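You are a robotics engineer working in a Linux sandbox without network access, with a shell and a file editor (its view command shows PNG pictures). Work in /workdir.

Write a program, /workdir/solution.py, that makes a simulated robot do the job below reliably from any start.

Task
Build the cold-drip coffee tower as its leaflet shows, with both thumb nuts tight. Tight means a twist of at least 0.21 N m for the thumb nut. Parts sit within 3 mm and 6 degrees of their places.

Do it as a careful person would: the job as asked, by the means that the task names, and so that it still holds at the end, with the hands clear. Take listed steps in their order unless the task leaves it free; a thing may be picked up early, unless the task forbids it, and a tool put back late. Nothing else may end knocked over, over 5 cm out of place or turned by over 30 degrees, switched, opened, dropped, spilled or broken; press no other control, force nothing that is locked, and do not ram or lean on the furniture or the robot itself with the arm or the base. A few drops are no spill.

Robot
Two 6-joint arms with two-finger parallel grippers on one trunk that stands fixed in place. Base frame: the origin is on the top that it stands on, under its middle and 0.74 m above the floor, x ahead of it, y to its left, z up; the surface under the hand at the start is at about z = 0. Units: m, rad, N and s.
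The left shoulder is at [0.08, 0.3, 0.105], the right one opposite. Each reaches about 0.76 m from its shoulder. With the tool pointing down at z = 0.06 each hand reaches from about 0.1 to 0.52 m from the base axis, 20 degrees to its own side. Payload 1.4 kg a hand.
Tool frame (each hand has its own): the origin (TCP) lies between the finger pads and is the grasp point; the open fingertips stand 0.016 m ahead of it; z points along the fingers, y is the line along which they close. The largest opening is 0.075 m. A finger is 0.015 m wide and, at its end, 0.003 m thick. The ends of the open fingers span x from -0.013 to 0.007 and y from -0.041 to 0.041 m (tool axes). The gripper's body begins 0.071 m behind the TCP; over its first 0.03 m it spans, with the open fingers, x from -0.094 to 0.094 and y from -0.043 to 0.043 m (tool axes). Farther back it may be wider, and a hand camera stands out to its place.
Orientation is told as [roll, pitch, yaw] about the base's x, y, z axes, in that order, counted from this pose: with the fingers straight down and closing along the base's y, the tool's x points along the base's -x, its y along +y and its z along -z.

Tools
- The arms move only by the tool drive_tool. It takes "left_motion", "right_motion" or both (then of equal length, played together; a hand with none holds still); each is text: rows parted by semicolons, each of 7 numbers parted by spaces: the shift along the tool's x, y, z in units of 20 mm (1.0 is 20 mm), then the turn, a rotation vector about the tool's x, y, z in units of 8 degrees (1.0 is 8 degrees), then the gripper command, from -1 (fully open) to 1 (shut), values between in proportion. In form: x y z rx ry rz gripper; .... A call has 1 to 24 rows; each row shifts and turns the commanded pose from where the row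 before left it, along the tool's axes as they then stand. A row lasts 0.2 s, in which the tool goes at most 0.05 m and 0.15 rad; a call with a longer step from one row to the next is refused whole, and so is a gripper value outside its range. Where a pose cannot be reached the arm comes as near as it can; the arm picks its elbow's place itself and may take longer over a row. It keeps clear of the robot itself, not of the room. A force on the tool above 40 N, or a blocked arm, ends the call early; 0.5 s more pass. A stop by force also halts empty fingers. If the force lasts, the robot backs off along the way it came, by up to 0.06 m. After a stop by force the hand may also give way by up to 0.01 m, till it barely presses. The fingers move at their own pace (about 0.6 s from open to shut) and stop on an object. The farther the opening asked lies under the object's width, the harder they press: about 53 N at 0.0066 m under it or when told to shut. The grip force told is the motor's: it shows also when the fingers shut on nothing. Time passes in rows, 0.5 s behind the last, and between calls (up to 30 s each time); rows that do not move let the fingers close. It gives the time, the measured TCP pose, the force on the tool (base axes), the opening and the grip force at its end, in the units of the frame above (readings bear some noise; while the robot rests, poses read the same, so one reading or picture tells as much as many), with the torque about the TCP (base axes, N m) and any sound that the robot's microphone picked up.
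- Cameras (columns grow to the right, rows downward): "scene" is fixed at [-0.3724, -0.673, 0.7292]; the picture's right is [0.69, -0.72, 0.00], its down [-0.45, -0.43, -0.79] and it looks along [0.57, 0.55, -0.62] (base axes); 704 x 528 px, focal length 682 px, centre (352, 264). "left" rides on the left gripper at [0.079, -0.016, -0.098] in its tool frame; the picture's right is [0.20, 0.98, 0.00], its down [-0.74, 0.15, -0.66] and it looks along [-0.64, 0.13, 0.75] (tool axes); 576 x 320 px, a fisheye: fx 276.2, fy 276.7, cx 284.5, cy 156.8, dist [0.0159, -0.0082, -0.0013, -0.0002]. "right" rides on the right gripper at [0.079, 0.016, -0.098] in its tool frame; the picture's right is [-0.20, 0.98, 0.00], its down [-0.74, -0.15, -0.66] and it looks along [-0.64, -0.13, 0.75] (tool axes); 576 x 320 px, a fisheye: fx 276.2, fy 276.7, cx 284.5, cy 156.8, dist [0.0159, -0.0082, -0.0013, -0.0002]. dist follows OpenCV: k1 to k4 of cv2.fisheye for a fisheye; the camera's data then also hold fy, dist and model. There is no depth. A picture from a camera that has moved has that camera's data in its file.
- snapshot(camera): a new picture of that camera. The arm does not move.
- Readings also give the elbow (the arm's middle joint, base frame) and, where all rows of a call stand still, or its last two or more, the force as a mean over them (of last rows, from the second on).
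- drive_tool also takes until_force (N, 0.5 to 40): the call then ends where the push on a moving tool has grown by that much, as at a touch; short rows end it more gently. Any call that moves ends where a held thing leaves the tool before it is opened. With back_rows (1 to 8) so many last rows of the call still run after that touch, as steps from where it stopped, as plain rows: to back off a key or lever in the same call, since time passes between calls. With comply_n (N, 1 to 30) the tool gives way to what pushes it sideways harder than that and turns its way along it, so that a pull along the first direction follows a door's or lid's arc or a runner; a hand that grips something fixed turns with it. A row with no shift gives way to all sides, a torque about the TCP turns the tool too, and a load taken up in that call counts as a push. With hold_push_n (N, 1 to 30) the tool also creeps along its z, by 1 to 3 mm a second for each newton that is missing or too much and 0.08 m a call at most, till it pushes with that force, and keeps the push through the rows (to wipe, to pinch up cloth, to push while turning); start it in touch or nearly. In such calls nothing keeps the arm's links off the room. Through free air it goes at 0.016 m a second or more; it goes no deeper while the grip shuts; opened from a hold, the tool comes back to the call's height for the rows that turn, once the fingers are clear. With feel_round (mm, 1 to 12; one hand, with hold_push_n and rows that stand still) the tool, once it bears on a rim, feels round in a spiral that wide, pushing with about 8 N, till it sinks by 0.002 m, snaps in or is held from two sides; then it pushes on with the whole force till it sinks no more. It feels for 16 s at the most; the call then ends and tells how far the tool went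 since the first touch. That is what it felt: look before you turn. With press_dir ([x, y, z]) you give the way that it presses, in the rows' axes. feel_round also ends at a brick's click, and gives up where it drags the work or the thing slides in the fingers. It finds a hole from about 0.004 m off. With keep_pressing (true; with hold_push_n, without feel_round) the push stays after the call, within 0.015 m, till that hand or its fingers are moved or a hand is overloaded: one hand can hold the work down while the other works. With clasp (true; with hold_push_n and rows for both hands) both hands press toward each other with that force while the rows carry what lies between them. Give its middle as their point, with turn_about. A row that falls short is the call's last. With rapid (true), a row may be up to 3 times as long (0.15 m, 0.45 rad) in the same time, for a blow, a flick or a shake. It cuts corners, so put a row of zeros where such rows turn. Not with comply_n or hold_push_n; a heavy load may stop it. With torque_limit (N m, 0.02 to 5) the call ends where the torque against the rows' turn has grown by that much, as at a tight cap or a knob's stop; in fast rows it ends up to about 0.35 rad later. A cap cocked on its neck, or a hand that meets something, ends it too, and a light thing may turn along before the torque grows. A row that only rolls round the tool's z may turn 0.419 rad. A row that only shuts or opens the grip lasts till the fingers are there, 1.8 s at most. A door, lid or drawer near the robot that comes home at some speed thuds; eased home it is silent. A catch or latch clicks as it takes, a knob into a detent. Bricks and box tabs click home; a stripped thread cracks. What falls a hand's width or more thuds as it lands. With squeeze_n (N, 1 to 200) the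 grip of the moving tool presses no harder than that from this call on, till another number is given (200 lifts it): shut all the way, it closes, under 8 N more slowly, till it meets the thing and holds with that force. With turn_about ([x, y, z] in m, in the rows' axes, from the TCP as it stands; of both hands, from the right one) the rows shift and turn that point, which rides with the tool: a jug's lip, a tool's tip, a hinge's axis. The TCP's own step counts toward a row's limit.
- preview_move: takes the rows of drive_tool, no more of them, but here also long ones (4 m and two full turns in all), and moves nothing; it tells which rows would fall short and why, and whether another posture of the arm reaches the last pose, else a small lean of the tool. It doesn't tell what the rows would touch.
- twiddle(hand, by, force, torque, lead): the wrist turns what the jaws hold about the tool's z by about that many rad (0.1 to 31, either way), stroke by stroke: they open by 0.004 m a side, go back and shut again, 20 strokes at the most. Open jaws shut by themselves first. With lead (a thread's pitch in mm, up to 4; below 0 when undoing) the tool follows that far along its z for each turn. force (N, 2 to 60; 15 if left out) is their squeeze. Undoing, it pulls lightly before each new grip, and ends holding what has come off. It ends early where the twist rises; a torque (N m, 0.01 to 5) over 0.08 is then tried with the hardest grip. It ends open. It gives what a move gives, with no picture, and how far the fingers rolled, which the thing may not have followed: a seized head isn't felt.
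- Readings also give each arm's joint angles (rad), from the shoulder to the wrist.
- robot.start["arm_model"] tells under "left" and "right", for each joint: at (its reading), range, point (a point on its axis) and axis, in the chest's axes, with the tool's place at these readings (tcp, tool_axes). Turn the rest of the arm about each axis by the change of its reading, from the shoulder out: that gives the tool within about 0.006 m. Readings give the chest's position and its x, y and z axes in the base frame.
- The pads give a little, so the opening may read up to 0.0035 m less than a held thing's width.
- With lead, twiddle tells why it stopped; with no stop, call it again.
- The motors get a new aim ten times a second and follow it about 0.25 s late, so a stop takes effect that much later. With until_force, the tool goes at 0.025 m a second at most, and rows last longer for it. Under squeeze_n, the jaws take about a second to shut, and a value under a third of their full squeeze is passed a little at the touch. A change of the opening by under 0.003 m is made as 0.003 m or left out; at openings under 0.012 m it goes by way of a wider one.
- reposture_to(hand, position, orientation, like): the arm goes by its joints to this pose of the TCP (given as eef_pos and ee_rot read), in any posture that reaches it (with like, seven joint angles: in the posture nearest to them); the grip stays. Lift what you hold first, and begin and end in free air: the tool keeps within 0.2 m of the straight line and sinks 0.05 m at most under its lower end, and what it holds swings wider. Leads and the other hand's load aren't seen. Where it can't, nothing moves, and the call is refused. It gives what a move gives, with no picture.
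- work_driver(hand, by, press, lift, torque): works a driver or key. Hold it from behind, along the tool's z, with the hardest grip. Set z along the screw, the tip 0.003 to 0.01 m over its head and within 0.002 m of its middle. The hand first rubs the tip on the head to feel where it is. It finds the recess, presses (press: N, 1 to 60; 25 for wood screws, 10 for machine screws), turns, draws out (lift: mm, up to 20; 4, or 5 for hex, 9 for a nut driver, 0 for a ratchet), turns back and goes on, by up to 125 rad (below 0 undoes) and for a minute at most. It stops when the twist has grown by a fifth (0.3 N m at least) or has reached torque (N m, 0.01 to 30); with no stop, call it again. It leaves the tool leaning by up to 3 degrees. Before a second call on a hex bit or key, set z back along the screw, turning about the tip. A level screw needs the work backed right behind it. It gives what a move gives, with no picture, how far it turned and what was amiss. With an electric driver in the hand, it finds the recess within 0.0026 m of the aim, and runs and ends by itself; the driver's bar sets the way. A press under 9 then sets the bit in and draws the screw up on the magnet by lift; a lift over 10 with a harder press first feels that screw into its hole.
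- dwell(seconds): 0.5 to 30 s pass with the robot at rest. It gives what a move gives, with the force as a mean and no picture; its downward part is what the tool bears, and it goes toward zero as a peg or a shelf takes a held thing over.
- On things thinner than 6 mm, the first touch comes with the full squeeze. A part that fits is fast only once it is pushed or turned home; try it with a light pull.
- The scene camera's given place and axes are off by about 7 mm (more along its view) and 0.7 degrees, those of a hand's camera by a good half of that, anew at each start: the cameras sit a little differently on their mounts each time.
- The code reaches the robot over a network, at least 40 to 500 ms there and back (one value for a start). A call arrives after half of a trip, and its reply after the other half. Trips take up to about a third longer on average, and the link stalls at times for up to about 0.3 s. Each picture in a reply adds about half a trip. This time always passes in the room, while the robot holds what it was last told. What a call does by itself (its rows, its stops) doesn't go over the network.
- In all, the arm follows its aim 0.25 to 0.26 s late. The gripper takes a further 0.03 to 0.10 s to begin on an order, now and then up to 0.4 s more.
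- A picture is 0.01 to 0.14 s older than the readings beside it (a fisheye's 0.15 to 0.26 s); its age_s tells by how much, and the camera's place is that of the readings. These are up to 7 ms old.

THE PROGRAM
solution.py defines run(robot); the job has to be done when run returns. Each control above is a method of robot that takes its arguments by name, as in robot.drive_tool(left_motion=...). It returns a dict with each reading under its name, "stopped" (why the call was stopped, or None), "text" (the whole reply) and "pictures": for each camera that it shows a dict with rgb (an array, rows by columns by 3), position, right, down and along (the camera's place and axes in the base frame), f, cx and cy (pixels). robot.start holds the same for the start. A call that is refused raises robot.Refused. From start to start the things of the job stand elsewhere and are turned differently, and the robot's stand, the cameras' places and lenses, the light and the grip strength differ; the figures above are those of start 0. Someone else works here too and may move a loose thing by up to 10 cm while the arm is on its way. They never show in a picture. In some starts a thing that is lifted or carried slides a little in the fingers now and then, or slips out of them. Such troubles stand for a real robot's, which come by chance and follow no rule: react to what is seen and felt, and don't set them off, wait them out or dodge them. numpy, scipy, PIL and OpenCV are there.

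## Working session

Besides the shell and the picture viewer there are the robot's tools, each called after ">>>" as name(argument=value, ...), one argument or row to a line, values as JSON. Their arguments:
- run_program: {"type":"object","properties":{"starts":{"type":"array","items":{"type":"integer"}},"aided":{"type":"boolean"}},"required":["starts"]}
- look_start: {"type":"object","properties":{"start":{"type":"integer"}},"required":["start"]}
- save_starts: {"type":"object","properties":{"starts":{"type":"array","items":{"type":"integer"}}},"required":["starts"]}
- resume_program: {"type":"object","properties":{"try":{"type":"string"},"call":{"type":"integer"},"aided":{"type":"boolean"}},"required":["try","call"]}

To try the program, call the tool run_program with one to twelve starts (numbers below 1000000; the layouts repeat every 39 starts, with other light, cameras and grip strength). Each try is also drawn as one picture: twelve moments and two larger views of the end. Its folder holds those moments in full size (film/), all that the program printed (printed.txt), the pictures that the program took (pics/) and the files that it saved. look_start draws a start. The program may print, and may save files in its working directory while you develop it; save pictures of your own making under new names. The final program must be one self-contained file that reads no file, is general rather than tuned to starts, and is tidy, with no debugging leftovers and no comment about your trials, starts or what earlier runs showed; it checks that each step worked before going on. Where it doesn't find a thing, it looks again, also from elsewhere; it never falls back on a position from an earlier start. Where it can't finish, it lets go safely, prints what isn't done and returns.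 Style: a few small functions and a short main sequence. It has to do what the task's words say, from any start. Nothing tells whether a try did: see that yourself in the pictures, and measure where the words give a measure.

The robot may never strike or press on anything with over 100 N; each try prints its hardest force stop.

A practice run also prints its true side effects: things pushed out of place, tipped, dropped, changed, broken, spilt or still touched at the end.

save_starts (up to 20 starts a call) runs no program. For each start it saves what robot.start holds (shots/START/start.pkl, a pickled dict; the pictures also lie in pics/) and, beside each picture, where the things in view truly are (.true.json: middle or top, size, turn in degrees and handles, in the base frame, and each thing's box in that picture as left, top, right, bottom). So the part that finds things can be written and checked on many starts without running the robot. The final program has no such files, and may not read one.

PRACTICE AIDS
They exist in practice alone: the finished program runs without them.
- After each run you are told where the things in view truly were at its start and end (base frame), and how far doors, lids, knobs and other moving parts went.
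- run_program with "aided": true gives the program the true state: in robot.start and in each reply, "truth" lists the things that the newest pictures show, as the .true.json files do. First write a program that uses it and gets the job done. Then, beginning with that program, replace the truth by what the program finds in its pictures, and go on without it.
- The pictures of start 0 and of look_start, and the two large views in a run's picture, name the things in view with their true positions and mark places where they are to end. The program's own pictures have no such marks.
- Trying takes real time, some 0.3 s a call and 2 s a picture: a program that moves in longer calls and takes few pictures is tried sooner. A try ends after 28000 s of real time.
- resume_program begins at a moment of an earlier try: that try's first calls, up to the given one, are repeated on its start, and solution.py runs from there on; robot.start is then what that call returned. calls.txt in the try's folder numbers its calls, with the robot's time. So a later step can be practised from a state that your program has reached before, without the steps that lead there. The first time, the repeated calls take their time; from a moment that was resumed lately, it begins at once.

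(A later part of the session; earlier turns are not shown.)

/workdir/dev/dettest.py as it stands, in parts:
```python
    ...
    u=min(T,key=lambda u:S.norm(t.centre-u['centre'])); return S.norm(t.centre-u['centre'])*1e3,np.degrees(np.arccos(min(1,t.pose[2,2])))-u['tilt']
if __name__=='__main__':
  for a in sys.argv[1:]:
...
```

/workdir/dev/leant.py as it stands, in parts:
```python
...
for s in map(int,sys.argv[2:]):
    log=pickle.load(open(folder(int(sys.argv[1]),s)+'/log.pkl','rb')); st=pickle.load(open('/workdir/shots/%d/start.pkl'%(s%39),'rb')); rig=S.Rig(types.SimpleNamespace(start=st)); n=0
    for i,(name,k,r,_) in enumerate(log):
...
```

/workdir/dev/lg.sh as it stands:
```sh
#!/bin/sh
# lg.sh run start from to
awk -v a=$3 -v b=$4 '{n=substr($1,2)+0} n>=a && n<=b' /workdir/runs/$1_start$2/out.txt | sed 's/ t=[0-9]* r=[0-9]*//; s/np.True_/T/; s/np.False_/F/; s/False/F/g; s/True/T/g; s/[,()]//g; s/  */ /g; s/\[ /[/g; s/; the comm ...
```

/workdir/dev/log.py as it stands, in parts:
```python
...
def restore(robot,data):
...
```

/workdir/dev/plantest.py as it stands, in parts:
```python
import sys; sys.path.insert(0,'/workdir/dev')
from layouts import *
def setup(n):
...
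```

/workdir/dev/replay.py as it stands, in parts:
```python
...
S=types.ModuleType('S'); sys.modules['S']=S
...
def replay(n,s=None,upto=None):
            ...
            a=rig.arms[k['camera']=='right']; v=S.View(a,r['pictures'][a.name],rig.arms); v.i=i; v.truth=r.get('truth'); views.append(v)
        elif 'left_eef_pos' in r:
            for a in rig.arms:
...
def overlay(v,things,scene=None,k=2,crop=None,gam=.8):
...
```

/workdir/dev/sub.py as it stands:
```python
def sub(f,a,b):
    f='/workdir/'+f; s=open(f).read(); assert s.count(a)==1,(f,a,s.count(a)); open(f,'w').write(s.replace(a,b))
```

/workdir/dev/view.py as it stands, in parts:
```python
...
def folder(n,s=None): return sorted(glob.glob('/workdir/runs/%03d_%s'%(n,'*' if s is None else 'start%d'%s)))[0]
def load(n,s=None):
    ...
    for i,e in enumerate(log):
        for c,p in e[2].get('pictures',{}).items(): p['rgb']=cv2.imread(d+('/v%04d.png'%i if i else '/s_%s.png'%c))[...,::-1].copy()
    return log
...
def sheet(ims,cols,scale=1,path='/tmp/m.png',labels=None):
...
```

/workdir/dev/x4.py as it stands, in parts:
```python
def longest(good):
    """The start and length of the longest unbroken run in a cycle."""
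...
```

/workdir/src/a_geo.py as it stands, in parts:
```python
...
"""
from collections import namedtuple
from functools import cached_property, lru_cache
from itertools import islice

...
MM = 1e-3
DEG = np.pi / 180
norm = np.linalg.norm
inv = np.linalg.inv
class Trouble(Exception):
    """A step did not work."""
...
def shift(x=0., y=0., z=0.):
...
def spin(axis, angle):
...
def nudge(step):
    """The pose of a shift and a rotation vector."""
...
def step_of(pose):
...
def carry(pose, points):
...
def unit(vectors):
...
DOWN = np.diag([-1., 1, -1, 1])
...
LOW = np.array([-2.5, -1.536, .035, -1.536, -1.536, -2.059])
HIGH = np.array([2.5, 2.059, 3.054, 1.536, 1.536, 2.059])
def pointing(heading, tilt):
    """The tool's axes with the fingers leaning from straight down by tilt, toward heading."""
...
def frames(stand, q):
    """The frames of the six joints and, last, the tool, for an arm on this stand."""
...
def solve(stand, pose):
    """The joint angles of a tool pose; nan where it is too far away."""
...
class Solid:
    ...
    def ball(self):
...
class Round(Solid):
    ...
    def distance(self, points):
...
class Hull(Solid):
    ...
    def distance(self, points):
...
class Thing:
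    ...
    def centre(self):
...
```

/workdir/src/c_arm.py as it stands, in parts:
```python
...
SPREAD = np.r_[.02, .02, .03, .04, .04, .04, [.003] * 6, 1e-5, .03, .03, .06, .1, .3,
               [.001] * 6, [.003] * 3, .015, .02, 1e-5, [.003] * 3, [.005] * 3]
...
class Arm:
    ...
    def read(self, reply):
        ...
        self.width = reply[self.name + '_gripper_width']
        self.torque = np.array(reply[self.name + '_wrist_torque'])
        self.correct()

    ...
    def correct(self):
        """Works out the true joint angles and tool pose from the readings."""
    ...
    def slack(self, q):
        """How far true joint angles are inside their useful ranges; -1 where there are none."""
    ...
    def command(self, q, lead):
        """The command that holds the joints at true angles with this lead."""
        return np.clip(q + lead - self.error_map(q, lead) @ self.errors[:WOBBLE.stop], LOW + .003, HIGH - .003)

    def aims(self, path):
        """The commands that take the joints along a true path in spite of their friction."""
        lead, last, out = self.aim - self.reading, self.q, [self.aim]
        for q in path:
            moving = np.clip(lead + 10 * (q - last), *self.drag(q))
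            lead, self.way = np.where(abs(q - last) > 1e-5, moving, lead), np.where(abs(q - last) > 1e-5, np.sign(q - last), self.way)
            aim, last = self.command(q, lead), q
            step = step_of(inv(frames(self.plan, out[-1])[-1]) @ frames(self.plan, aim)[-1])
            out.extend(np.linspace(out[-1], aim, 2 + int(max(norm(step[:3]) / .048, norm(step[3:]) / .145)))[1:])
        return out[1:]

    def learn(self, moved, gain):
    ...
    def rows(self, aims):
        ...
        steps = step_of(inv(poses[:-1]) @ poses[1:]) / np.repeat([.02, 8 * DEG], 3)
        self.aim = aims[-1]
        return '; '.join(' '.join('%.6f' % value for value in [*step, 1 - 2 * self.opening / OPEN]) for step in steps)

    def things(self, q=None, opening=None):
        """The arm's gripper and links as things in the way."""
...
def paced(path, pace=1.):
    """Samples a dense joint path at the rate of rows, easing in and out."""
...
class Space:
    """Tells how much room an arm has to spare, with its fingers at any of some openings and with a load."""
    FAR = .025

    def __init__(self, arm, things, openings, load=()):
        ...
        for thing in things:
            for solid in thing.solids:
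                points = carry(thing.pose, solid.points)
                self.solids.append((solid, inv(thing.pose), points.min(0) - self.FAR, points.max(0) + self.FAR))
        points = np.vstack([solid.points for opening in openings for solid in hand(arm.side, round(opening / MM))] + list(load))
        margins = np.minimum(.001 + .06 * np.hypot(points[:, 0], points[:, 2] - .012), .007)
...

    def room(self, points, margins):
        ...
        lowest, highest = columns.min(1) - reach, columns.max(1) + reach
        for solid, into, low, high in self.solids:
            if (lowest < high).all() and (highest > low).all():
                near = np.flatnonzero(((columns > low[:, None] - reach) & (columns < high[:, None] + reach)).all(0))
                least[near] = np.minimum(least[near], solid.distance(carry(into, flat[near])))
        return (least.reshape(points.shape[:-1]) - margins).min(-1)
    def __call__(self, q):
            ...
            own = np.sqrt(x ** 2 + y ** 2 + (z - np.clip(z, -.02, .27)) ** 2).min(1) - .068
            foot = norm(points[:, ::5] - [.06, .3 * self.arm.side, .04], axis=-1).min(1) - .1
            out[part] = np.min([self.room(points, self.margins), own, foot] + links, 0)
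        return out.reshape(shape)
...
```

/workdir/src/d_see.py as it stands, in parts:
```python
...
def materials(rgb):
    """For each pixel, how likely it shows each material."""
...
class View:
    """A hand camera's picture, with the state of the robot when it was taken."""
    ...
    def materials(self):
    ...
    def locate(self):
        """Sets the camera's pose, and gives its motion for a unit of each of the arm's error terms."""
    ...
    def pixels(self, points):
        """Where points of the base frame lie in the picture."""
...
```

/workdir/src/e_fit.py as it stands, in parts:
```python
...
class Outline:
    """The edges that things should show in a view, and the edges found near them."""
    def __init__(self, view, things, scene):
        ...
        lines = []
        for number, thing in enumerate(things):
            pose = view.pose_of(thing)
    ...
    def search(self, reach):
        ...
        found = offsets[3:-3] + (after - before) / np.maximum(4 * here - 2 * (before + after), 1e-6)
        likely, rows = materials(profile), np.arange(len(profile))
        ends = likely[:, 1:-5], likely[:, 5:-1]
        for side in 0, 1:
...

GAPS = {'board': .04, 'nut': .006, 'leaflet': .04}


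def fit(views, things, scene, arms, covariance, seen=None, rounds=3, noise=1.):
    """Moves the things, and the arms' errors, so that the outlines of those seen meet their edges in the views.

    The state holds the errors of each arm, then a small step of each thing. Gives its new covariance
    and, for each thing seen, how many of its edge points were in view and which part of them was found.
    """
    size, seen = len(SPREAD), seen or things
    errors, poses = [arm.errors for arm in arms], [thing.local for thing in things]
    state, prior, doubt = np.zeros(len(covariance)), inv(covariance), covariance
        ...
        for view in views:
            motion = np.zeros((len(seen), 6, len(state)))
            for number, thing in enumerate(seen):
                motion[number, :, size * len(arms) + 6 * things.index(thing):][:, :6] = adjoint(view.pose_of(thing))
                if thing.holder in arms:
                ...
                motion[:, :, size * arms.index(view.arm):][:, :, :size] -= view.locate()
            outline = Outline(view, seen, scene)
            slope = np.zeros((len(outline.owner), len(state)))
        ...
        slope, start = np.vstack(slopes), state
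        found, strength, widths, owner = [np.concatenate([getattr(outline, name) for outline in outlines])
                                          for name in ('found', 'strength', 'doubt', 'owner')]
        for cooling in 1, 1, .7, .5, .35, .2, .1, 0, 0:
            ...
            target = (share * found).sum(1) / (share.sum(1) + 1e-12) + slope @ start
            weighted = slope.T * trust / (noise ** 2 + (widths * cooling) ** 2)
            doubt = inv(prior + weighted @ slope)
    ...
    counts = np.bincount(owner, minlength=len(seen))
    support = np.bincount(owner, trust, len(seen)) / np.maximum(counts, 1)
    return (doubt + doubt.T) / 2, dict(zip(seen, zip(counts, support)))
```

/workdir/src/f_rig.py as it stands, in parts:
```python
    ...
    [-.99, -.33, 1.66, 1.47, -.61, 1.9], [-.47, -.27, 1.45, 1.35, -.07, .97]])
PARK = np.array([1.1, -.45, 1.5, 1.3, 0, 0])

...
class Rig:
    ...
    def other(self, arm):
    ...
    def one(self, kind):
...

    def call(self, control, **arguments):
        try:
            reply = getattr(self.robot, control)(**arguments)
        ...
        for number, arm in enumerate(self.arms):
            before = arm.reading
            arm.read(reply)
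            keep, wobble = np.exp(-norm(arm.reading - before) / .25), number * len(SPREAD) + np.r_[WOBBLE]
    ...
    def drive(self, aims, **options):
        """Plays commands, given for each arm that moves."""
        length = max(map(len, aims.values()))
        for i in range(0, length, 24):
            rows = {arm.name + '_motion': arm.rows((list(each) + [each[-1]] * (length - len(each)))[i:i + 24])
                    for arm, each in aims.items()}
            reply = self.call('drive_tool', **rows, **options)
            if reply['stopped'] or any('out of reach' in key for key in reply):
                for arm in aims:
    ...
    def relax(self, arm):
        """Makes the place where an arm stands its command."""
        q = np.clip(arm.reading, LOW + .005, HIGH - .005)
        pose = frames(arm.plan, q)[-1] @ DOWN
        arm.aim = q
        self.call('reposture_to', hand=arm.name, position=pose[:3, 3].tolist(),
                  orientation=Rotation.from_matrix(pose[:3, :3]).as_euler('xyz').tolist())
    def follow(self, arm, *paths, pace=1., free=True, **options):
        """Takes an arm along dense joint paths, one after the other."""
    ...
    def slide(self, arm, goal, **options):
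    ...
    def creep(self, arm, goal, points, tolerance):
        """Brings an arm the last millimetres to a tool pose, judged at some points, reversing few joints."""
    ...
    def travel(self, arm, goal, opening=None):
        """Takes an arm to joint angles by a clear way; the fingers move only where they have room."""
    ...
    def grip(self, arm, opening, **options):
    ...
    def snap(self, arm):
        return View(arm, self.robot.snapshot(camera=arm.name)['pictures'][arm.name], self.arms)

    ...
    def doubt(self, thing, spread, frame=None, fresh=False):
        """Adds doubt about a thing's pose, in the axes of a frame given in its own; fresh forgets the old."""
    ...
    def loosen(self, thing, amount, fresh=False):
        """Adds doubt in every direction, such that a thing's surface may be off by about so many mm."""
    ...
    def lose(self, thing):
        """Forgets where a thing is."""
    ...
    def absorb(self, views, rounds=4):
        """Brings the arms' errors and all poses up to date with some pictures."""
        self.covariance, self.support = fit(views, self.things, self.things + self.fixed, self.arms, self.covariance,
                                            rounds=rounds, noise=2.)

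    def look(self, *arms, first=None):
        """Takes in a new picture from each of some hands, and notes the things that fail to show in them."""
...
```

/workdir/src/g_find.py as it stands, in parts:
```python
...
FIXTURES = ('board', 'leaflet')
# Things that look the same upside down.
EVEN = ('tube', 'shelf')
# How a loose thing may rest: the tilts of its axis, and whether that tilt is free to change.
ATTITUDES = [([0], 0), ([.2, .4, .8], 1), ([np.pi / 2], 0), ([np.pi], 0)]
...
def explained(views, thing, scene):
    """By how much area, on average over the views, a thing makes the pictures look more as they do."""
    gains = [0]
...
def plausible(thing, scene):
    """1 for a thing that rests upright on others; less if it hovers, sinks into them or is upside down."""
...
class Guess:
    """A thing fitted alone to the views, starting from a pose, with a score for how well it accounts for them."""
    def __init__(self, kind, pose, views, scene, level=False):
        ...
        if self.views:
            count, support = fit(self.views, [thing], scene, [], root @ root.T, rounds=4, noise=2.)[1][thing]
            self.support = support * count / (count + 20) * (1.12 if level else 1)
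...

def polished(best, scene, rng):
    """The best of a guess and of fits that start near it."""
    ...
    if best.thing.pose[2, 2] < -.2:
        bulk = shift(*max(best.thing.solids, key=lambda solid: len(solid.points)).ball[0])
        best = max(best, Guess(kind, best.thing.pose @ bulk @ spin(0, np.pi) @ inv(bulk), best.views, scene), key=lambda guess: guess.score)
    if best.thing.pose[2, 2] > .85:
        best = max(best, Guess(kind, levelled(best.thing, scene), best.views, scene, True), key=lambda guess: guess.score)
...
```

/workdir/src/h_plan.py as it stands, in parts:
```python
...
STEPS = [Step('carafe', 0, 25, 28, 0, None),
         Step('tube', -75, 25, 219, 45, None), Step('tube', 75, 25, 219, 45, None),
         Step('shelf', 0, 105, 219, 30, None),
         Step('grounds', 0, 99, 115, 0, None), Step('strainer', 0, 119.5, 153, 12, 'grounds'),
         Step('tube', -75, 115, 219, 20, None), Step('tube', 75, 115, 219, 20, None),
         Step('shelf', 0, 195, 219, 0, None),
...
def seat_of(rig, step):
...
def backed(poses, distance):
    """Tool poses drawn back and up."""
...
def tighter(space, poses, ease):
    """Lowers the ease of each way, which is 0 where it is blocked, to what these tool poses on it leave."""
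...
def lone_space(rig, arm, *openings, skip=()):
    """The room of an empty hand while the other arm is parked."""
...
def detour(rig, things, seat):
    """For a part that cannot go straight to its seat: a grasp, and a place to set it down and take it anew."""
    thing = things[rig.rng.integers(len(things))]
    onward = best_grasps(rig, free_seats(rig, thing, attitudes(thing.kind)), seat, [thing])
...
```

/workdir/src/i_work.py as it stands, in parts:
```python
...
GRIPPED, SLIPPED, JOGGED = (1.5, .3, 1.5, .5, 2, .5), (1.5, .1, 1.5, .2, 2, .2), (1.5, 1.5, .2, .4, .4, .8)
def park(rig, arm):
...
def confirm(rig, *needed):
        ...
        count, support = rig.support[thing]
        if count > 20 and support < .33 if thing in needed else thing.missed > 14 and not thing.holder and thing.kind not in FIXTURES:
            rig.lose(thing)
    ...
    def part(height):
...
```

```bash
cd /workdir; export OMP_NUM_THREADS=1 OPENBLAS_NUM_THREADS=1; cp -r src /workdir/src_016; cat > /tmp/ed.py <<'E'
import sys; sys.path.insert(0,'/workdir/dev')
from sub import sub
# arms
sub('src/c_arm.py',"""        self.torque = np.array(reply[self.name + '_wrist_torque'])""","""        self.force, self.torque = reply[self.name + '_force'], reply[self.name + '_wrist_torque']""")
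sub('src/c_arm.py',"LOW + .003, HIGH - .003)","LOW + .025, HIGH - .025)")
sub('src/c_arm.py',"""        lead, last, out = self.aim - self.reading, self.q, [self.aim]
""","""        lead, last, out = self.aim - self.reading, self.q, []
""")
sub('src/c_arm.py',"""            aim, last = self.command(q, lead), q
            step = step_of(inv(frames(self.plan, out[-1])[-1]) @ frames(self.plan, aim)[-1])
            out.extend(np.linspace(out[-1], aim, 2 + int(max(norm(step[:3]) / .048, norm(step[3:]) / .145)))[1:])
        return out[1:]
""","""            out.append(self.command(q, lead))
            last = q
        return out

    def spaced(self, aims):
        \"\"\"These commands, with more between them wherever a step is too long for a row.\"\"\"
        out = [self.aim]
        for aim in aims:
            step = step_of(inv(frames(self.plan, out[-1])[-1]) @ frames(self.plan, aim)[-1])
            out.extend(np.linspace(out[-1], aim, 2 + int(max(norm(step[:3]) / .047, norm(step[3:]) / .14)))[1:])
        return out[1:]
""")
sub('src/c_arm.py',"""        \"\"\"The text of drive_tool for these commands, which become the arm's last.\"\"\"""","""        \"\"\"The text of drive_tool for these commands.\"\"\"""")
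sub('src/c_arm.py',"""        self.aim = aims[-1]
""","")
sub('src/c_arm.py',"""    FAR = .025
""","""    FAR, BERTH = .025, .055
""")
sub('src/c_arm.py',"""            for solid in thing.solids:
                points = carry(thing.pose, solid.points)
                self.solids.append((solid, inv(thing.pose), points.min(0) - self.FAR, points.max(0) + self.FAR))
""","""            berth = self.BERTH * (thing.kind in ('hand', 'link'))
            for solid in thing.solids:
                points = carry(thing.pose, solid.points)
                self.solids.append((solid, inv(thing.pose), berth, points.min(0) - self.FAR - berth, points.max(0) + self.FAR + berth))
""")
sub('src/c_arm.py',"for solid, into, low, high in self.solids:","for solid, into, berth, low, high in self.solids:")
sub('src/c_arm.py',"solid.distance(carry(into, flat[near])))","solid.distance(carry(into, flat[near])) - berth)")
sub('src/c_arm.py',"axis=-1).min(1) - .1\n","axis=-1).min(1) - .115\n")
# rig
sub('src/f_rig.py',"PARK = np.array([1.1, -.45, 1.5, 1.3, 0, 0])","PARK = np.array([1.15, 0, 1.25, 1.35, 0, 0])")
sub('src/f_rig.py',"""    def call(self, control, **arguments):
""","""    def call(self, control, aims, **arguments):
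        \"\"\"Uses a control that leaves some arms with new commands, and takes in the readings.\"\"\"
""")
sub('src/f_rig.py',"""            before = arm.reading
            arm.read(reply)""","""            before, arm.aim = arm.reading, aims.get(arm, arm.aim)
            arm.read(reply)""")
sub('src/f_rig.py',"""        length = max(map(len, aims.values()))
        for i in range(0, length, 24):
            rows = {arm.name + '_motion': arm.rows((list(each) + [each[-1]] * (length - len(each)))[i:i + 24])
                    for arm, each in aims.items()}
            reply = self.call('drive_tool', **rows, **options)
""","""        aims = {arm: arm.spaced(each) for arm, each in aims.items()}
        length = max(map(len, aims.values()))
        for i in range(0, length, 24):
            parts = {arm: (each + each[-1:] * length)[i:min(i + 24, length)] for arm, each in aims.items()}
            rows = {arm.name + '_motion': arm.rows(part) for arm, part in parts.items()}
            reply = self.call('drive_tool', {arm: part[-1] for arm, part in parts.items()}, **rows, **options)
""")
sub('src/f_rig.py',"""        q = np.clip(arm.reading, LOW + .005, HIGH - .005)
        pose = frames(arm.plan, q)[-1] @ DOWN
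        arm.aim = q
        self.call('reposture_to', hand=""","""        arm.aim = np.clip(arm.reading, LOW + .005, HIGH - .005)
        pose = frames(arm.plan, arm.aim)[-1] @ DOWN
        self.call('reposture_to', {}, hand=""")
E
python3 /tmp/ed.py; cat > dev/sweeptab.py <<'E'
import sys; sys.path.insert(0,'/workdir/dev')
from plantest import *
from S import *
for n in map(int,sys.argv[1:]):
    rig=setup(n); base=rig.one('base'); out=[]
    for step in STEPS[:11]:
        t=next(t for t in rig.things if t.kind==step.kind and not t.holder); t.local=seat_of(rig,step).local; t.holder=base
        if step.kind=='nut':
            nut=t; row=[]
            for tilt in range(25,80,10):
                best=(0,'-')
                for arm in rig.arms:
                    space = lone_space(rig, arm, NUT, NUT + .014, skip=[nut])
                    tools, ease = CLOCK @ shift(z=.0135) @ pointing(0, tilt * DEG) @ shift(MM, 0, -.01), np.full(len(CLOCK), 9.)
                    for poses in on_rod(nut) @ tools, on_rod(nut, SEATED) @ tools, backed(on_rod(nut) @ tools, .025): ease = tighter(space, poses, ease)
                    best=max(best,(5*(longest(ease > .5)[0]-1),arm.name[0]))
                row.append('%3d%s'%best)
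            out.append('%5.2f %5.2f '%tuple(nut.centre[:2])+' '.join(row)); t.local=shift(z=-.008)@t.local
    print('%2d'%n,' | '.join(out),flush=True)
E
python3 dev/sweeptab.py $(seq 0 19) > /tmp/s1.txt & python3 dev/sweeptab.py $(seq 20 29) $(seq 31 38) > /tmp/s2.txt; wait; cat /tmp/s1.txt /tmp/s2.txt
```

```text
 0  0.34 -0.19   0-  70r  90r 100r 105r 105r |  0.37 -0.05   0-  65r  85l 110l 120l 120l
 1  0.16  0.22   0-   0-   0-  30r  60r  80r |  0.31  0.19   0-  70l  35l  65r  95r 110r
 2  0.21 -0.14   0-  50r  80l  95l 100l 100l |  0.29 -0.02   0-  75r 100l 110l 120l 120l
 3  0.29  0.12   5l  75l  95l 100r 115r 125r |  0.30  0.27   0-  65l  80l  85l  85l  80l
 4  0.36 -0.13   0-  85r 105r 105r 115r 115r |  0.50 -0.19   0-  45r  65r  65r  70r  75r
 5  0.26 -0.13   0-  60r  80r  90r  90r  90r |  0.25  0.02   0-  75r 100l 110l 110l 110l
 6  0.43  0.11   0-  65l  70l  70l  90r 110r |  0.33  0.23   0-  75l  95l 100l 100l  95r
 7  0.30 -0.04   0-  75r 100l 110l 120l 120l |  0.30 -0.18   0-  70r  90r  90r  90r  90r
 8  0.23 -0.07   0-  75r 100l 110l 115l 120l |  0.32 -0.19   0-  75r  90r 100r 100r 100r
 9  0.30  0.12   0-  75l  95l 100r 115r 120r |  0.30  0.27   0-  65l  75l  85l  85l  75l
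10  0.28 -0.02   0-  80r 100r 110l 115l 120l |  0.33 -0.16   0-  80r  95r 100r 105r 100r
11  0.20  0.19   0-  45l  55l  60r  65r  65r |  0.23  0.04  35l  85l 100r 110r 120r 120r
12  0.30  0.07   0-  80l 100l 110l 110l 110l |  0.30 -0.08   0-  80r 100r 105r 110r 110r
13  0.33 -0.08   0-  75r  85l  90l  95l 100l |  0.18 -0.10   0-  70l 100l 110l 120l 120l
14  0.35 -0.05   0-  75r  75r  75r  80r  80r |  0.20 -0.04   0-  80l 100l 110l 115l 115l
15  0.22 -0.17   0-  45r  65r  65r  40l  40l |  0.17 -0.03   0-  80l 100l 100l  95l 100l
16  0.13  0.07  10r  80r  90r  90r  90r  90r |  0.26  0.15   0-  50l  75l  80l  85l  80l
17  0.14 -0.10   0-  65l  80l  90l  85l  85l |  0.27 -0.01   0-  80r 100l 110l 115l 120l
18  0.29  0.02   0-  80l 100l 110l 115l 115l |  0.29 -0.13   0-  75r  95r  95r 100r  95r
19  0.26 -0.09   0-  75r  95r 110l 115l 125l |  0.40 -0.05   0-  65r  70l  85l  90l  95l
20  0.27  0.20   0-  55l  75l  75l  75l  75l |  0.30  0.05   0-  75l  95r 110r 120r 120r
21  0.29 -0.03   0-  80r 100l 110l 120l 120l |  0.29 -0.17   0-  70r  85r  95r  95r  95r
22  0.13  0.00  35l  85l 100r  90r  90r  90r |  0.17  0.15   0-  50r  50l  45r  50r  40r
23  0.25 -0.21   0-  55r  65r  70r  65r  55l |  0.26 -0.06  25r  85r  95l 115l 120l 120l
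24  0.53 -0.19   0-   0-  40r  50r  60r  65r |  0.38 -0.16   0-  80r 100r 110r 115r 115r
25  0.17 -0.12   0-  55l  90l 100l 105l 105l |  0.27 -0.01   0-  80r 100l 110l 120l 120l
26  0.16 -0.03   0-  75r  95l 100r 100r 100l |  0.30 -0.08   0-  75r  90r  90r  90r  90r
27  0.29  0.15   0-  75l  90l  95l  95l  95l |  0.30  0.00   0-  75r 100r 110r 120r 120r
28  0.43 -0.12   0-  70r  85r  85r  90r  90r |  0.30 -0.05   0-  80r 100r 110r 120l 120l
29  0.24  0.07   0-  80l 100r 110r 120r 120r |  0.24  0.22   0-  35l  55l  65l  45r  50r
31  0.20 -0.16   0-  40r  60r  60r  45l  45l |  0.13 -0.03   0-  80l  95l  95l  95l  90l
32  0.10 -0.10   0-  60l  70l  75l  80l  75l |  0.24 -0.04   0-  75r 100l 110l 120l 120l
33  0.40 -0.03   0-  60r  75l  80l  85l  90l |  0.25 -0.05   0-  80r 100r 110l 120l 120l
34  0.29  0.22   0-  70l  85l  90l  90l  85l |  0.30  0.07  10l  80l  90r 110r 120r 120r
35  0.29 -0.04   0-  75r 100l 110l 120l 120l |  0.29 -0.19   0-  70r  85r  90r  90r  90r
36  0.29  0.19  20l  75l  50l  70r  85r  95r |  0.14  0.19   0-   0-  15r  65r  90r 105r
37  0.15 -0.04   0-  75r  95l  95r  95r  95l |  0.25 -0.15   0-  60r  80r  85r  85r  80r
38  0.30  0.16   0-  70l  90l  95l  95l  95l |  0.30  0.01   0-  80l  95r 115r 115r 115r
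```

```bash
cd /workdir; export OMP_NUM_THREADS=1 OPENBLAS_NUM_THREADS=1; cat > src/j_nuts.py <<'E'


# ---------------------------------------------------------------- the thumb nuts

NUT, PITCH, SEATED = .0276, .00125, .205
# The twist as read includes up to 0.17 N m of the joints' friction: a reading that is enough, and one that is plenty.
ENOUGH, PLENTY = .4, .5
CLOCK = spin(2, -np.arange(0, 360, 5) * DEG)


def longest(good):
    """The length and start of the longest unbroken run in a cycle."""
    return max((np.argmin(np.r_[np.roll(good, -i), False]), i) for i in range(len(good)))


def on_rod(nut, height=None):
    """The frame of a nut on its rod, square with the base."""
    return nut.holder.pose @ shift(.075 * np.sign(nut.local[0, 3]), 0, height or nut.local[2, 3])


def sweep(rig, nut):
    """For a long clockwise stroke round a nut: its angle, the arm and its first tool pose in the nut's frame.

    The hands cannot point straight down at that height, so they lean and swing round the rod.
    The less they lean, the better their cameras see the nut.
    """
    options = []
    for arm in rig.arms:
        space = lone_space(rig, arm, NUT, NUT + .014, skip=[nut])
        for tilt in range(35, 70, 5):
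            tools, ease = CLOCK @ shift(z=.0135) @ pointing(0, tilt * DEG) @ shift(MM, 0, -.01), np.full(len(CLOCK), 9.)
            for poses in on_rod(nut) @ tools, on_rod(nut, SEATED) @ tools, backed(on_rod(nut) @ tools, .025):
                ease = tighter(space, poses, ease)
            length, start = longest(ease > .5)
            merit = (length - 1) * (1 - (tilt / 70 - .4) ** 2) * rig.rng.uniform(1, 1 + rig.setbacks / 3)
            options.append((merit, (length - 1) * 5 * DEG, arm, tools[start]))
    return max(options, key=lambda option: option[0])[1:]


def wring(rig, arm, nut, path):
    """Turns a nut slowly, till the twist is plenty or grows no more; gives its peak."""
    aims, twists = arm.aims(paced(path, .3)), [0]
    for i in range(0, len(aims), 4):
        rig.drive({arm: aims[i:i + 4]})
        twists.append(arm.torque[2] + np.cross((arm.pose - on_rod(nut))[:3, 3], arm.force)[2])
        if twists[-1] > PLENTY or twists[-2] > max(ENOUGH, twists[-1] - .03):
            break
    rig.relax(arm)
    rig.twists = twists  # DEV
    return max(twists)


def stroke(rig, arm, nut, angle, firm):
    """Grips a nut, turns it and lets go. A firm stroke presses the tower down meanwhile, and gives the twist."""
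    rig.grip(arm, 0, squeeze_n=200 if firm else 15)
    if abs(arm.width + .0015 - NUT) > .004:
        raise Trouble('the nut is not between the fingers')
    axis, before, angles = on_rod(nut), arm.pose, np.linspace(0, min(angle, 1.2) if firm else angle, 40)
    sink = PITCH * angles / (2 * np.pi) + firm * np.minimum(.02 * angles, .004)
    path = solve(arm.stand, axis @ shift(z=-sink) @ spin(2, -angles) @ inv(axis) @ before)
    path, twist = path[:max(2, np.argmin(np.r_[arm.slack(path) > .02, False]))], 0
    with suppress(Stopped):
        twist = wring(rig, arm, nut, path) if firm else rig.follow(arm, path, pace=1.25, free=False) or 0
    turned = -step_of(inv(axis) @ arm.pose @ inv(before) @ axis)[5]
    rig.turned = turned  # DEV
    rig.grip(arm, NUT + .014)
    nut.local = shift(z=-PITCH * turned / (2 * np.pi)) @ nut.local
    rig.doubt(nut, (.05, .05, .15, .1, .1, .1))
    rig.doubt(nut.holder, np.multiply(JOGGED, 1 + firm))
    return twist


def screw(rig, nut):
    """Runs a nut down its thread with a light grip, then turns it firmly till two strokes have found it tight."""
    angle, arm, start = sweep(rig, nut)
    if angle < 15 * DEG:
        raise Trouble('no room to turn the nut')
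    park(rig, rig.other(arm))
    rig.travel(arm, solve(arm.stand, backed(on_rod(nut) @ start, .025)), NUT + .014)
    rig.look(arm)
    twists, free_turn = [0], (nut.local[2, 3] - SEATED) / PITCH * 2 * np.pi
    for turned in np.arange(0, 1.2 * free_turn + 20, angle):
        rig.slide(arm, on_rod(nut) @ start, pace=1.25)
        rig.look(arm)
        confirm(rig, nut.holder)
        rig.creep(arm, on_rod(nut) @ start, [(on_rod(nut) @ start)[:3, 3]], .0012)
        firm = nut.local[2, 3] < SEATED + .0008 or turned > 1.1 * free_turn or twists[-1] > ENOUGH - .1
        twists.append(stroke(rig, arm, nut, angle, firm))
        if min(twists[-2:]) > ENOUGH or min(twists[-4:]) > ENOUGH - .05:
            rig.slide(arm, backed(arm.pose, .025), pace=.7)
            return nut
    raise Trouble('the nut does not get tight')
E
cat > /tmp/ed.py <<'E'
import sys; sys.path.insert(0,'/workdir/dev')
from sub import sub
sub('src/a_geo.py',"from collections import namedtuple\n","from collections import namedtuple\nfrom contextlib import suppress\n")
# colour-blind support
sub('src/e_fit.py',"""        likely, rows = materials(profile), np.arange(len(profile))
""","""        self.sharp = np.minimum((strength * np.exp(-found ** 2)).sum(1), 1)
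        likely, rows = materials(profile), np.arange(len(profile))
""")
sub('src/e_fit.py',"""    and, for each thing seen, how many of its edge points were in view and which part of them was found.
""","""    and, for each thing seen, how many of its edge points were in view, which part of them was found
    in its colours, and which part in any colours.
""")
sub('src/e_fit.py',"""        found, strength, widths, owner = [np.concatenate([getattr(outline, name) for outline in outlines])
                                          for name in ('found', 'strength', 'doubt', 'owner')]""","""        found, strength, sharp, widths, owner = [np.concatenate([getattr(outline, name) for outline in outlines])
                                                 for name in ('found', 'strength', 'sharp', 'doubt', 'owner')]""")
sub('src/e_fit.py',"""    support = np.bincount(owner, trust, len(seen)) / np.maximum(counts, 1)
    return (doubt + doubt.T) / 2, dict(zip(seen, zip(counts, support)))""","""    parts = [np.bincount(owner, each, len(seen)) / np.maximum(counts, 1) for each in (trust, sharp)]
    return (doubt + doubt.T) / 2, dict(zip(seen, zip(counts, *parts)))""")
sub('src/g_find.py',"count, support = fit(self.views","count, support, _ = fit(self.views")
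sub('src/f_rig.py',"""        self.covariance, self.support = fit(views, self.things, self.things + self.fixed, self.arms, self.covariance,
                                            rounds=rounds, noise=2.)
""","""        self.covariance, found = fit(views, self.things, self.things + self.fixed, self.arms, self.covariance, rounds)
        self.found = found  # DEV
        self.support = {thing: (count, max(coloured, .6 * sharp)) for thing, (count, coloured, sharp) in found.items()}
""")
sub('src/g_find.py',"root @ root.T, rounds=4, noise=2.)","root @ root.T, 4)")
sub('src/e_fit.py',"def fit(views, things, scene, arms, covariance, seen=None, rounds=3, noise=1.):","def fit(views, things, scene, arms, covariance, rounds):")
sub('src/e_fit.py',"    size, seen = len(SPREAD), seen or things\n    errors, poses = [","    size, errors, poses = len(SPREAD), [")
s=open('/workdir/src/e_fit.py').read()
s=s.replace("len(seen)","len(things)").replace("enumerate(seen)","enumerate(things)").replace("Outline(view, seen, scene)","Outline(view, things, scene)").replace("dict(zip(seen,","dict(zip(things,").replace("(noise ** 2 + (widths","(NOISE ** 2 + (widths").replace("6 * things.index(thing):","6 * number:").replace("outlines of those seen meet","outlines meet").replace("for each thing seen,","for each thing,")
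s=s.replace("GAPS = {'board': .04, 'nut': .006, 'leaflet': .04}\n","# The angle between edge points as the camera sees them, where it is not the usual one, and their noise in pixels.\nGAPS, NOISE = {'board': .04, 'nut': .006, 'leaflet': .04}, 2.\n")
open('/workdir/src/e_fit.py','w').write(s)
E
python3 /tmp/ed.py; grep -n EVEN src/*; cat dev/dettest.py; cat > dev/atlook.py <<'E'
# state near a logged look: checkpoint + replayed readings
import sys; sys.path.insert(0,'/workdir/dev')
from replay import *
import os
def at(n,s,calls,ck=None):
    d=folder(n,s); log=pickle.load(open(d+'/log.pkl','rb')); st=pickle.load(open('/workdir/shots/%d/start.pkl'%(s%39),'rb'))
    cks=[pickle.load(open(f,'rb')) for f in glob.glob(d+'/ck_*.pkl')]; data=max([c for c in cks if c[2]<=calls[0]],key=lambda c:c[2]) if ck is None else pickle.load(open(d+'/ck_%d.pkl'%ck,'rb'))
    rig,parts=S.restore(None,data); T={a:S.frames(a.plan,a.aim)[-1] for a in rig.arms}; views=[]
    for i,(name,k,r,_) in enumerate(log[data[2]+1:max(calls)+1],data[2]+1):
        if name=='snapshot' and i in calls:
            a=rig.arms[k['camera']=='right']; v=S.View(a,dict(r['pictures'][a.name],rgb=cv2.imread(d+'/v%04d.png'%i)[...,::-1].copy()),rig.arms); v.i=i; v.truth=r.get('truth'); views.append(v)
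        elif name!='snapshot' and 'left_eef_pos' in r:
            for a in rig.arms:
                if name=='drive_tool' and a.name+'_motion' in k:
                    for row in k[a.name+'_motion'].split(';'): T[a]=T[a]@S.nudge(np.array(row.split()[:6],float)*np.repeat([.02,8*S.DEG],3))
                    a.aim=S.solve(a.plan,T[a])
                a.read(r)
                if name=='reposture_to' and k['hand']==a.name: a.aim=a.reading; T[a]=S.frames(a.plan,a.aim)[-1]; a.correct()
    return rig,views
if __name__=='__main__':
    for a in sys.argv[1:]:
        n,s,cs=a.split(':'); rig,V=at(int(n),int(s),list(map(int,cs.split(','))))
        for v in V:
            for t in rig.things: rig.loosen(t,.5)
            for k in (18,54): rig.covariance[k:k+6,k:k+6]+=np.eye(6)*1e-6
            rig.absorb([v]); print(s,v.i,' '.join('%s %d/%.2f/%.2f'%(t.kind[:4],*f) for t,f in rig.found.items() if f[0]>15))
E
python3 dev/atlook.py 16:3:430,432 16:12:50,52,54 16:5:52,54 16:0:486,488,492,497 16:1:49,51,53 16:2:81,83 16:3:164,166 16:35:1429,1431 16:0:1717,1721,1726
```

```text
src/g_find.py:7:EVEN = ('tube', 'shelf')
import sys,os; sys.path.insert(0,'/workdir/dev')
from replay import *
def prep(n,s):
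    rig,V,log,P=calibrated(n,s); V=V[:28]; rig.covariance=4*P
    for a in rig.arms: a.gains=S.balance([v for v in V if v.arm is a])
    S.L=types.SimpleNamespace(truth=[t for e in log[:46] for t in e[2].get('truth',[])][::-1]); return rig,V
def err(t):
    T=[u for u in S.L.truth if S.KINDS[u['name']]==t.kind]
    if not T: return 999,0
    u=min(T,key=lambda u:S.norm(t.centre-u['centre'])); return S.norm(t.centre-u['centre'])*1e3,np.degrees(np.arccos(min(1,t.pose[2,2])))-u['tilt']
if __name__=='__main__':
  for a in sys.argv[1:]:
    rig,V=prep(*map(int,a.split(':'))); t0=time.time()
    rig.lost=[S.Thing(k,S.shift()) for k in ['board','leaflet','base']+[s.kind for s in S.STEPS]]; miss=[]
    try: S.search(rig,V); miss=[t.kind for t in rig.lost]
    except S.Trouble as e: miss=[str(e)]
    P=[t for t in rig.things if t.kind not in S.FIXTURES and err(t)[0]<900]
    D=np.array([min([np.array(u['centre'])-t.centre for u in S.L.truth if S.KINDS[u['name']]==t.kind],key=S.norm) for t in P]); C=np.array([t.centre for t in P])
    A=np.vstack([np.c_[np.eye(3),np.cross(c,np.eye(3))] for c in C]); w=np.ones(len(A))
    for _ in range(5): x=np.linalg.lstsq(A*w[:,None],D.ravel()*w,rcond=None)[0]; R=(D.ravel()-A@x).reshape(-1,3); w=np.repeat(1/np.hypot(.002,S.norm(R,axis=1)),3)
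    G={g.thing:g for g in rig.guesses}; lo=min(P,key=lambda t:G[t].support)
    print(a,'%.0fs'%(time.time()-t0),'n%d'%len(rig.things),'2nd',[m for m in miss if m],'gauge %.0f'%(S.norm(D,axis=1).mean()*1e3),'low',lo.kind,'%.2f'%G[lo].support,'leaf %.0f'%err(rig.one('leaflet'))[0],'false %.2f'%max([g.support for g in rig.guesses if g.thing not in rig.things and err(g.thing)[0]>20],default=0),
          ' '.join('%s e%.0f t%.0f s%.2f'%(t.kind,S.norm(r)*1e3,err(t)[1],G[t].support) for t,r in zip(P,R) if S.norm(r)>.003 or abs(err(t)[1])>3),flush=True)
    os.makedirs('/workdir/found',exist_ok=True); pickle.dump(([(t.kind,t.pose) for t in rig.things],[x.errors for x in rig.arms]),open('/workdir/found/%s.pkl'%a.split(':')[1],'wb'))
3 430 shel 153/0.37/0.60
3 432 shel 234/0.28/0.57
12 50 boar 102/0.65/0.83 base 207/0.79/0.91 leaf 25/0.65/0.73 shel 97/0.15/0.65 flas 26/0.83/0.82 cara 59/0.74/0.74
12 52 boar 86/0.46/0.80 base 220/0.72/0.79 leaf 19/0.66/0.62 shel 105/0.19/0.63 flas 28/0.81/0.75 cara 82/0.75/0.81
12 54 boar 84/0.43/0.83 base 222/0.63/0.75 leaf 17/0.71/0.63 shel 102/0.21/0.62 flas 28/0.85/0.87 cara 84/0.77/0.88
5 52 boar 62/0.58/0.80 base 175/0.47/0.62 shel 100/0.18/0.50 cara 82/0.69/0.73 stra 39/0.54/0.62
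5 54 boar 59/0.55/0.78 leaf 19/0.76/0.63 base 179/0.37/0.55 shel 102/0.24/0.51 cara 75/0.75/0.83 stra 39/0.51/0.55
0 486 boar 28/0.75/0.90 nut 39/0.72/0.80
0 488 boar 52/0.77/0.87 nut 111/0.70/0.72
0 492 boar 60/0.74/0.87 nut 115/0.70/0.75
0 497 boar 67/0.81/0.90 nut 119/0.31/0.45
1 51 boar 74/0.58/0.82 base 149/0.67/0.72 cara 67/0.07/0.09 tube 40/0.85/0.93 tube 52/0.81/0.90
1 53 boar 63/0.43/0.84 base 174/0.49/0.41 cara 61/0.05/0.06 tube 55/0.80/0.89 tube 47/0.87/0.98
2 83 boar 135/0.77/0.87 base 407/0.62/0.73 shel 107/0.80/0.79 grou 42/0.10/0.24 stra 17/0.68/0.67
3 166 boar 111/0.75/0.83 base 125/0.28/0.78 shel 93/0.81/0.87 flas 44/0.68/0.53 shel 252/0.04/0.08 grou 37/0.50/0.30 cara 146/0.71/0.75 stra 76/0.33/0.64 tube 51/0.78/0.94 tube 28/0.29/0.67 tube 38/0.62/0.72
35 1431 boar 84/0.76/0.92 shel 67/0.69/0.73 shel 180/0.59/0.68 grou 56/0.72/0.71 stra 17/0.54/0.52 tube 58/0.81/0.83 tube 34/0.73/0.83 nut 81/0.25/0.29 tube 42/0.75/0.56 nut 128/0.78/0.77
0 1717 boar 44/0.84/0.92 shel 163/0.71/0.76 flas 120/0.66/0.65 lid 92/0.58/0.71 stra 39/0.45/0.43 tube 41/0.73/0.82 tube 25/0.72/0.95 nut 98/0.30/0.71 nut 125/0.40/0.55
0 1721 boar 216/0.82/0.95 leaf 18/0.63/0.55 base 69/0.86/0.96 shel 131/0.79/0.78 shel 134/0.78/0.89 flas 72/0.60/0.63 grou 84/0.73/0.73 stra 59/0.37/0.69 tube 82/0.73/0.78 tube 57/0.68/0.65 tube 49/0.75/0.81 tube 38/0.68/0.74 cara 96/0.62/0.78 nut 61/0.69/0.88
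0 1726 boar 99/0.74/0.86 leaf 30/0.41/0.33 base 63/0.78/0.89 shel 143/0.69/0.64 shel 73/0.61/0.72 grou 91/0.69/0.67 stra 40/0.15/0.63 tube 83/0.64/0.67 tube 38/0.80/0.89 tube 52/0.67/0.68 tube 86/0.61/0.73 cara 99/0.54/0.70 nut 42/0.46/0.80
```

```bash
cd /workdir; export OMP_NUM_THREADS=1 OPENBLAS_NUM_THREADS=1; cat > /tmp/ed.py <<'E'
import sys; sys.path.insert(0,'/workdir/dev')
from sub import sub
sub('src/f_rig.py',".6 * sharp",".7 * sharp")
sub('src/g_find.py',"""# Things that look the same upside down.
EVEN = ('tube', 'shelf')
""","")
sub('src/i_work.py',"if count > 20 and support < .33 if","if count > 50 and support < .29 if")
sub('src/g_find.py',"""def polished(best, scene, rng):""","""def flipped(thing):
    \"\"\"A thing's pose with its bulkiest part the other way up.\"\"\"
    bulk = shift(*max(thing.solids, key=lambda solid: len(solid.points)).ball[0])
    return thing.pose @ bulk @ spin(0, np.pi) @ inv(bulk)


def polished(best, scene, rng):""")
sub('src/g_find.py',"""        bulk = shift(*max(best.thing.solids, key=lambda solid: len(solid.points)).ball[0])
        best = max(best, Guess(kind, best.thing.pose @ bulk @ spin(0, np.pi) @ inv(bulk), best.views, scene), key=lambda guess: guess.score)
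""","""        best = max(best, Guess(kind, flipped(best.thing), best.views, scene), key=lambda guess: guess.score)
""")
E
python3 /tmp/ed.py; dev/lg.sh 016 2 760 808 200 | grep -v 'slide\|creep' | cut -c1-400; ls runs/016_start2/v07[6-9]*.png runs/016_start2/v080*.png | tr '\n' ' ' | sed 's/runs.016_start2.v0//g; s/.png//g'
```

```text
[774] STOCK lost [] board 0.65? ; leaflet 0.50 ; base 0.69 err[-3.9 -1.7 0.3] tilt 0.3/0 yaw -122.3/57.0; shelf 0.60 err[-3.3 -1.8 0.3] tilt 0.1/0 yaw -122.5/57.0; shelf 0.68 err[-3.3 -2.2 0.2] tilt 0
[774] INSPECT nut err[-2.5 -0.7 -2.1] tilt 0.0/180
[783] INSPECTED nut err[-2.6 -0.3 -4.1] tilt 2.3/180
[783] TAKE nut right cost 3.7 at [0.1736 0.9848 23. ] t 0
[784] grip r 47.6 -> 47.7 0.0
[787] look r nut 96/0.65 err[-2.6 -0.8 -4.1] tilt 1.7/180
[789] look r nut 99/0.68 err[-2.2 -0.9 -4.8] tilt 3.2/180
[792] look r nut 96/0.72 err[-2.2 -1.3 -5.2] tilt 2.9/180
[797] look r nut 97/0.63 err[-2.4 -1.4 -5.4] tilt 3.2/180
[798] grip r 0.0 -> 25.0 59.9
[800] look r nut 85/0.54 err[-2.1 -1.1 -5.6] tilt 2.1/179
[800] held off plan [0.5 0.1 0.8 -0.1 -0.5 -0.0]
[800] SET DOWN
[803] look r nut 87/0.59 err[-3.6 1.3 -5.8] tilt 1.8/178
[804] RELEASE off [-1.0 -4.5 -2.3 -0.9 0.3 -0.3]
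[805] grip r 47.6 -> 48.0 0.1
[808] look lr nut 111/0.64 err[-2.8 -2.5 -1.2] tilt 2.7/180
[808] RECOVER 3
[808] TAKE nut left cost 4.5 at [-5.5109 -4.6242 20.0177] t 40
762 764 766 768 770 772 777 779 781 783 787 789 792 797 800 803 807 808 
```

```bash
cd /workdir; export OMP_NUM_THREADS=1 OPENBLAS_NUM_THREADS=1; cat > /tmp/t.py <<'E'
import sys; sys.path.insert(0,'/workdir/dev')
from atlook import *
ims=[]
for n,s,calls in (16,2,[777,779,781,783]),(16,2,[807,808,815,817]),(16,2,[815,817,820]),(16,0,[477,479,481,483]),(16,0,[486,488,492]),(16,2,[702,704,708]):
    rig,V=at(n,s,calls)
    if not V: print('none',calls); continue
    u=min([t for t in V[-1].truth if t['name']=='thumb nut'],key=lambda t:abs(t['centre'][2]-.02)*5+S.norm(np.array(t['centre'])-V[-1].pose[:3,3]))
    b=rig.one('base'); nut=min([t for t in rig.things if t.kind=='nut' and not t.holder],key=lambda t:S.norm(t.centre-u['centre'])); rig.lose(nut)
    for k in (18,54): rig.covariance[k:k+6,k:k+6]+=np.eye(6)*1e-6
    rig.absorb(V); [v.locate() for v in V]; scene=rig.things+rig.fixed
    off=np.array([-2.5,-1,0])*1e-3 if s==2 else np.array([6.5,-1,2.5])*1e-3
    g=S.polished(S.Guess('nut',S.shift(*(u['centre']+off))@S.shift(z=-.007-.004*(u['tilt']>90)),V,scene),scene,rig.rng); f=S.Guess('nut',S.flipped(g.thing),V,scene)
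    print(s,calls,u['tilt'],[(round(x.thing.pose[2,2],2),'sup %.2f'%x.support,'plaus %.2f'%S.plausible(x.thing,scene),'expl %.0f'%(S.explained(x.views,x.thing,scene)*1e6)) for x in (g,f)],[round(S.unit(v.pose[:3,3]-g.thing.centre)[2],2) for v in V])
    if s==2 and len(calls)==4:
        for x in g,f: ims+=[overlay(v,[x.thing],scene,k=3,crop=(x.thing.centre,34)) for v in V]
sheet(ims,8)
E
python3 /tmp/t.py
```

```text
2 [777, 779, 781, 783] 180 [(np.float64(1.0), 'sup 0.52', 'plaus 0.62', 'expl 289'), (np.float64(-1.0), 'sup 0.52', 'plaus 0.70', 'expl 278')] [np.float64(0.62), np.float64(0.64), np.float64(0.6), np.float64(0.69)]
2 [807, 808, 815, 817] 180 [(np.float64(1.0), 'sup 0.54', 'plaus 0.73', 'expl 277'), (np.float64(-1.0), 'sup 0.54', 'plaus 0.70', 'expl 272')] [np.float64(0.48), np.float64(0.89), np.float64(0.47), np.float64(0.45)]
2 [815, 817, 820] 180 [(np.float64(1.0), 'sup 0.34', 'plaus 1.00', 'expl 201'), (np.float64(-0.98), 'sup 0.40', 'plaus 0.43', 'expl 213')] [np.float64(0.46), np.float64(0.45), np.float64(0.25)]
0 [477, 479, 481, 483] 0 [(np.float64(1.0), 'sup 0.66', 'plaus 1.00', 'expl 396'), (np.float64(-1.0), 'sup 0.59', 'plaus 0.54', 'expl 385')] [np.float64(0.75), np.float64(0.66), np.float64(0.73), np.float64(0.71)]
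0 [486, 488, 492] 0 [(np.float64(1.0), 'sup 0.63', 'plaus 1.00', 'expl 289'), (np.float64(-1.0), 'sup 0.56', 'plaus 0.67', 'expl 255')] [np.float64(0.65), np.float64(0.53), np.float64(0.49)]
2 [702, 704, 708] 0 [(np.float64(1.0), 'sup 0.30', 'plaus 0.92', 'expl 240'), (np.float64(-1.0), 'sup 0.30', 'plaus 0.70', 'expl 211')] [np.float64(0.59), np.float64(0.4), np.float64(0.37)]
```

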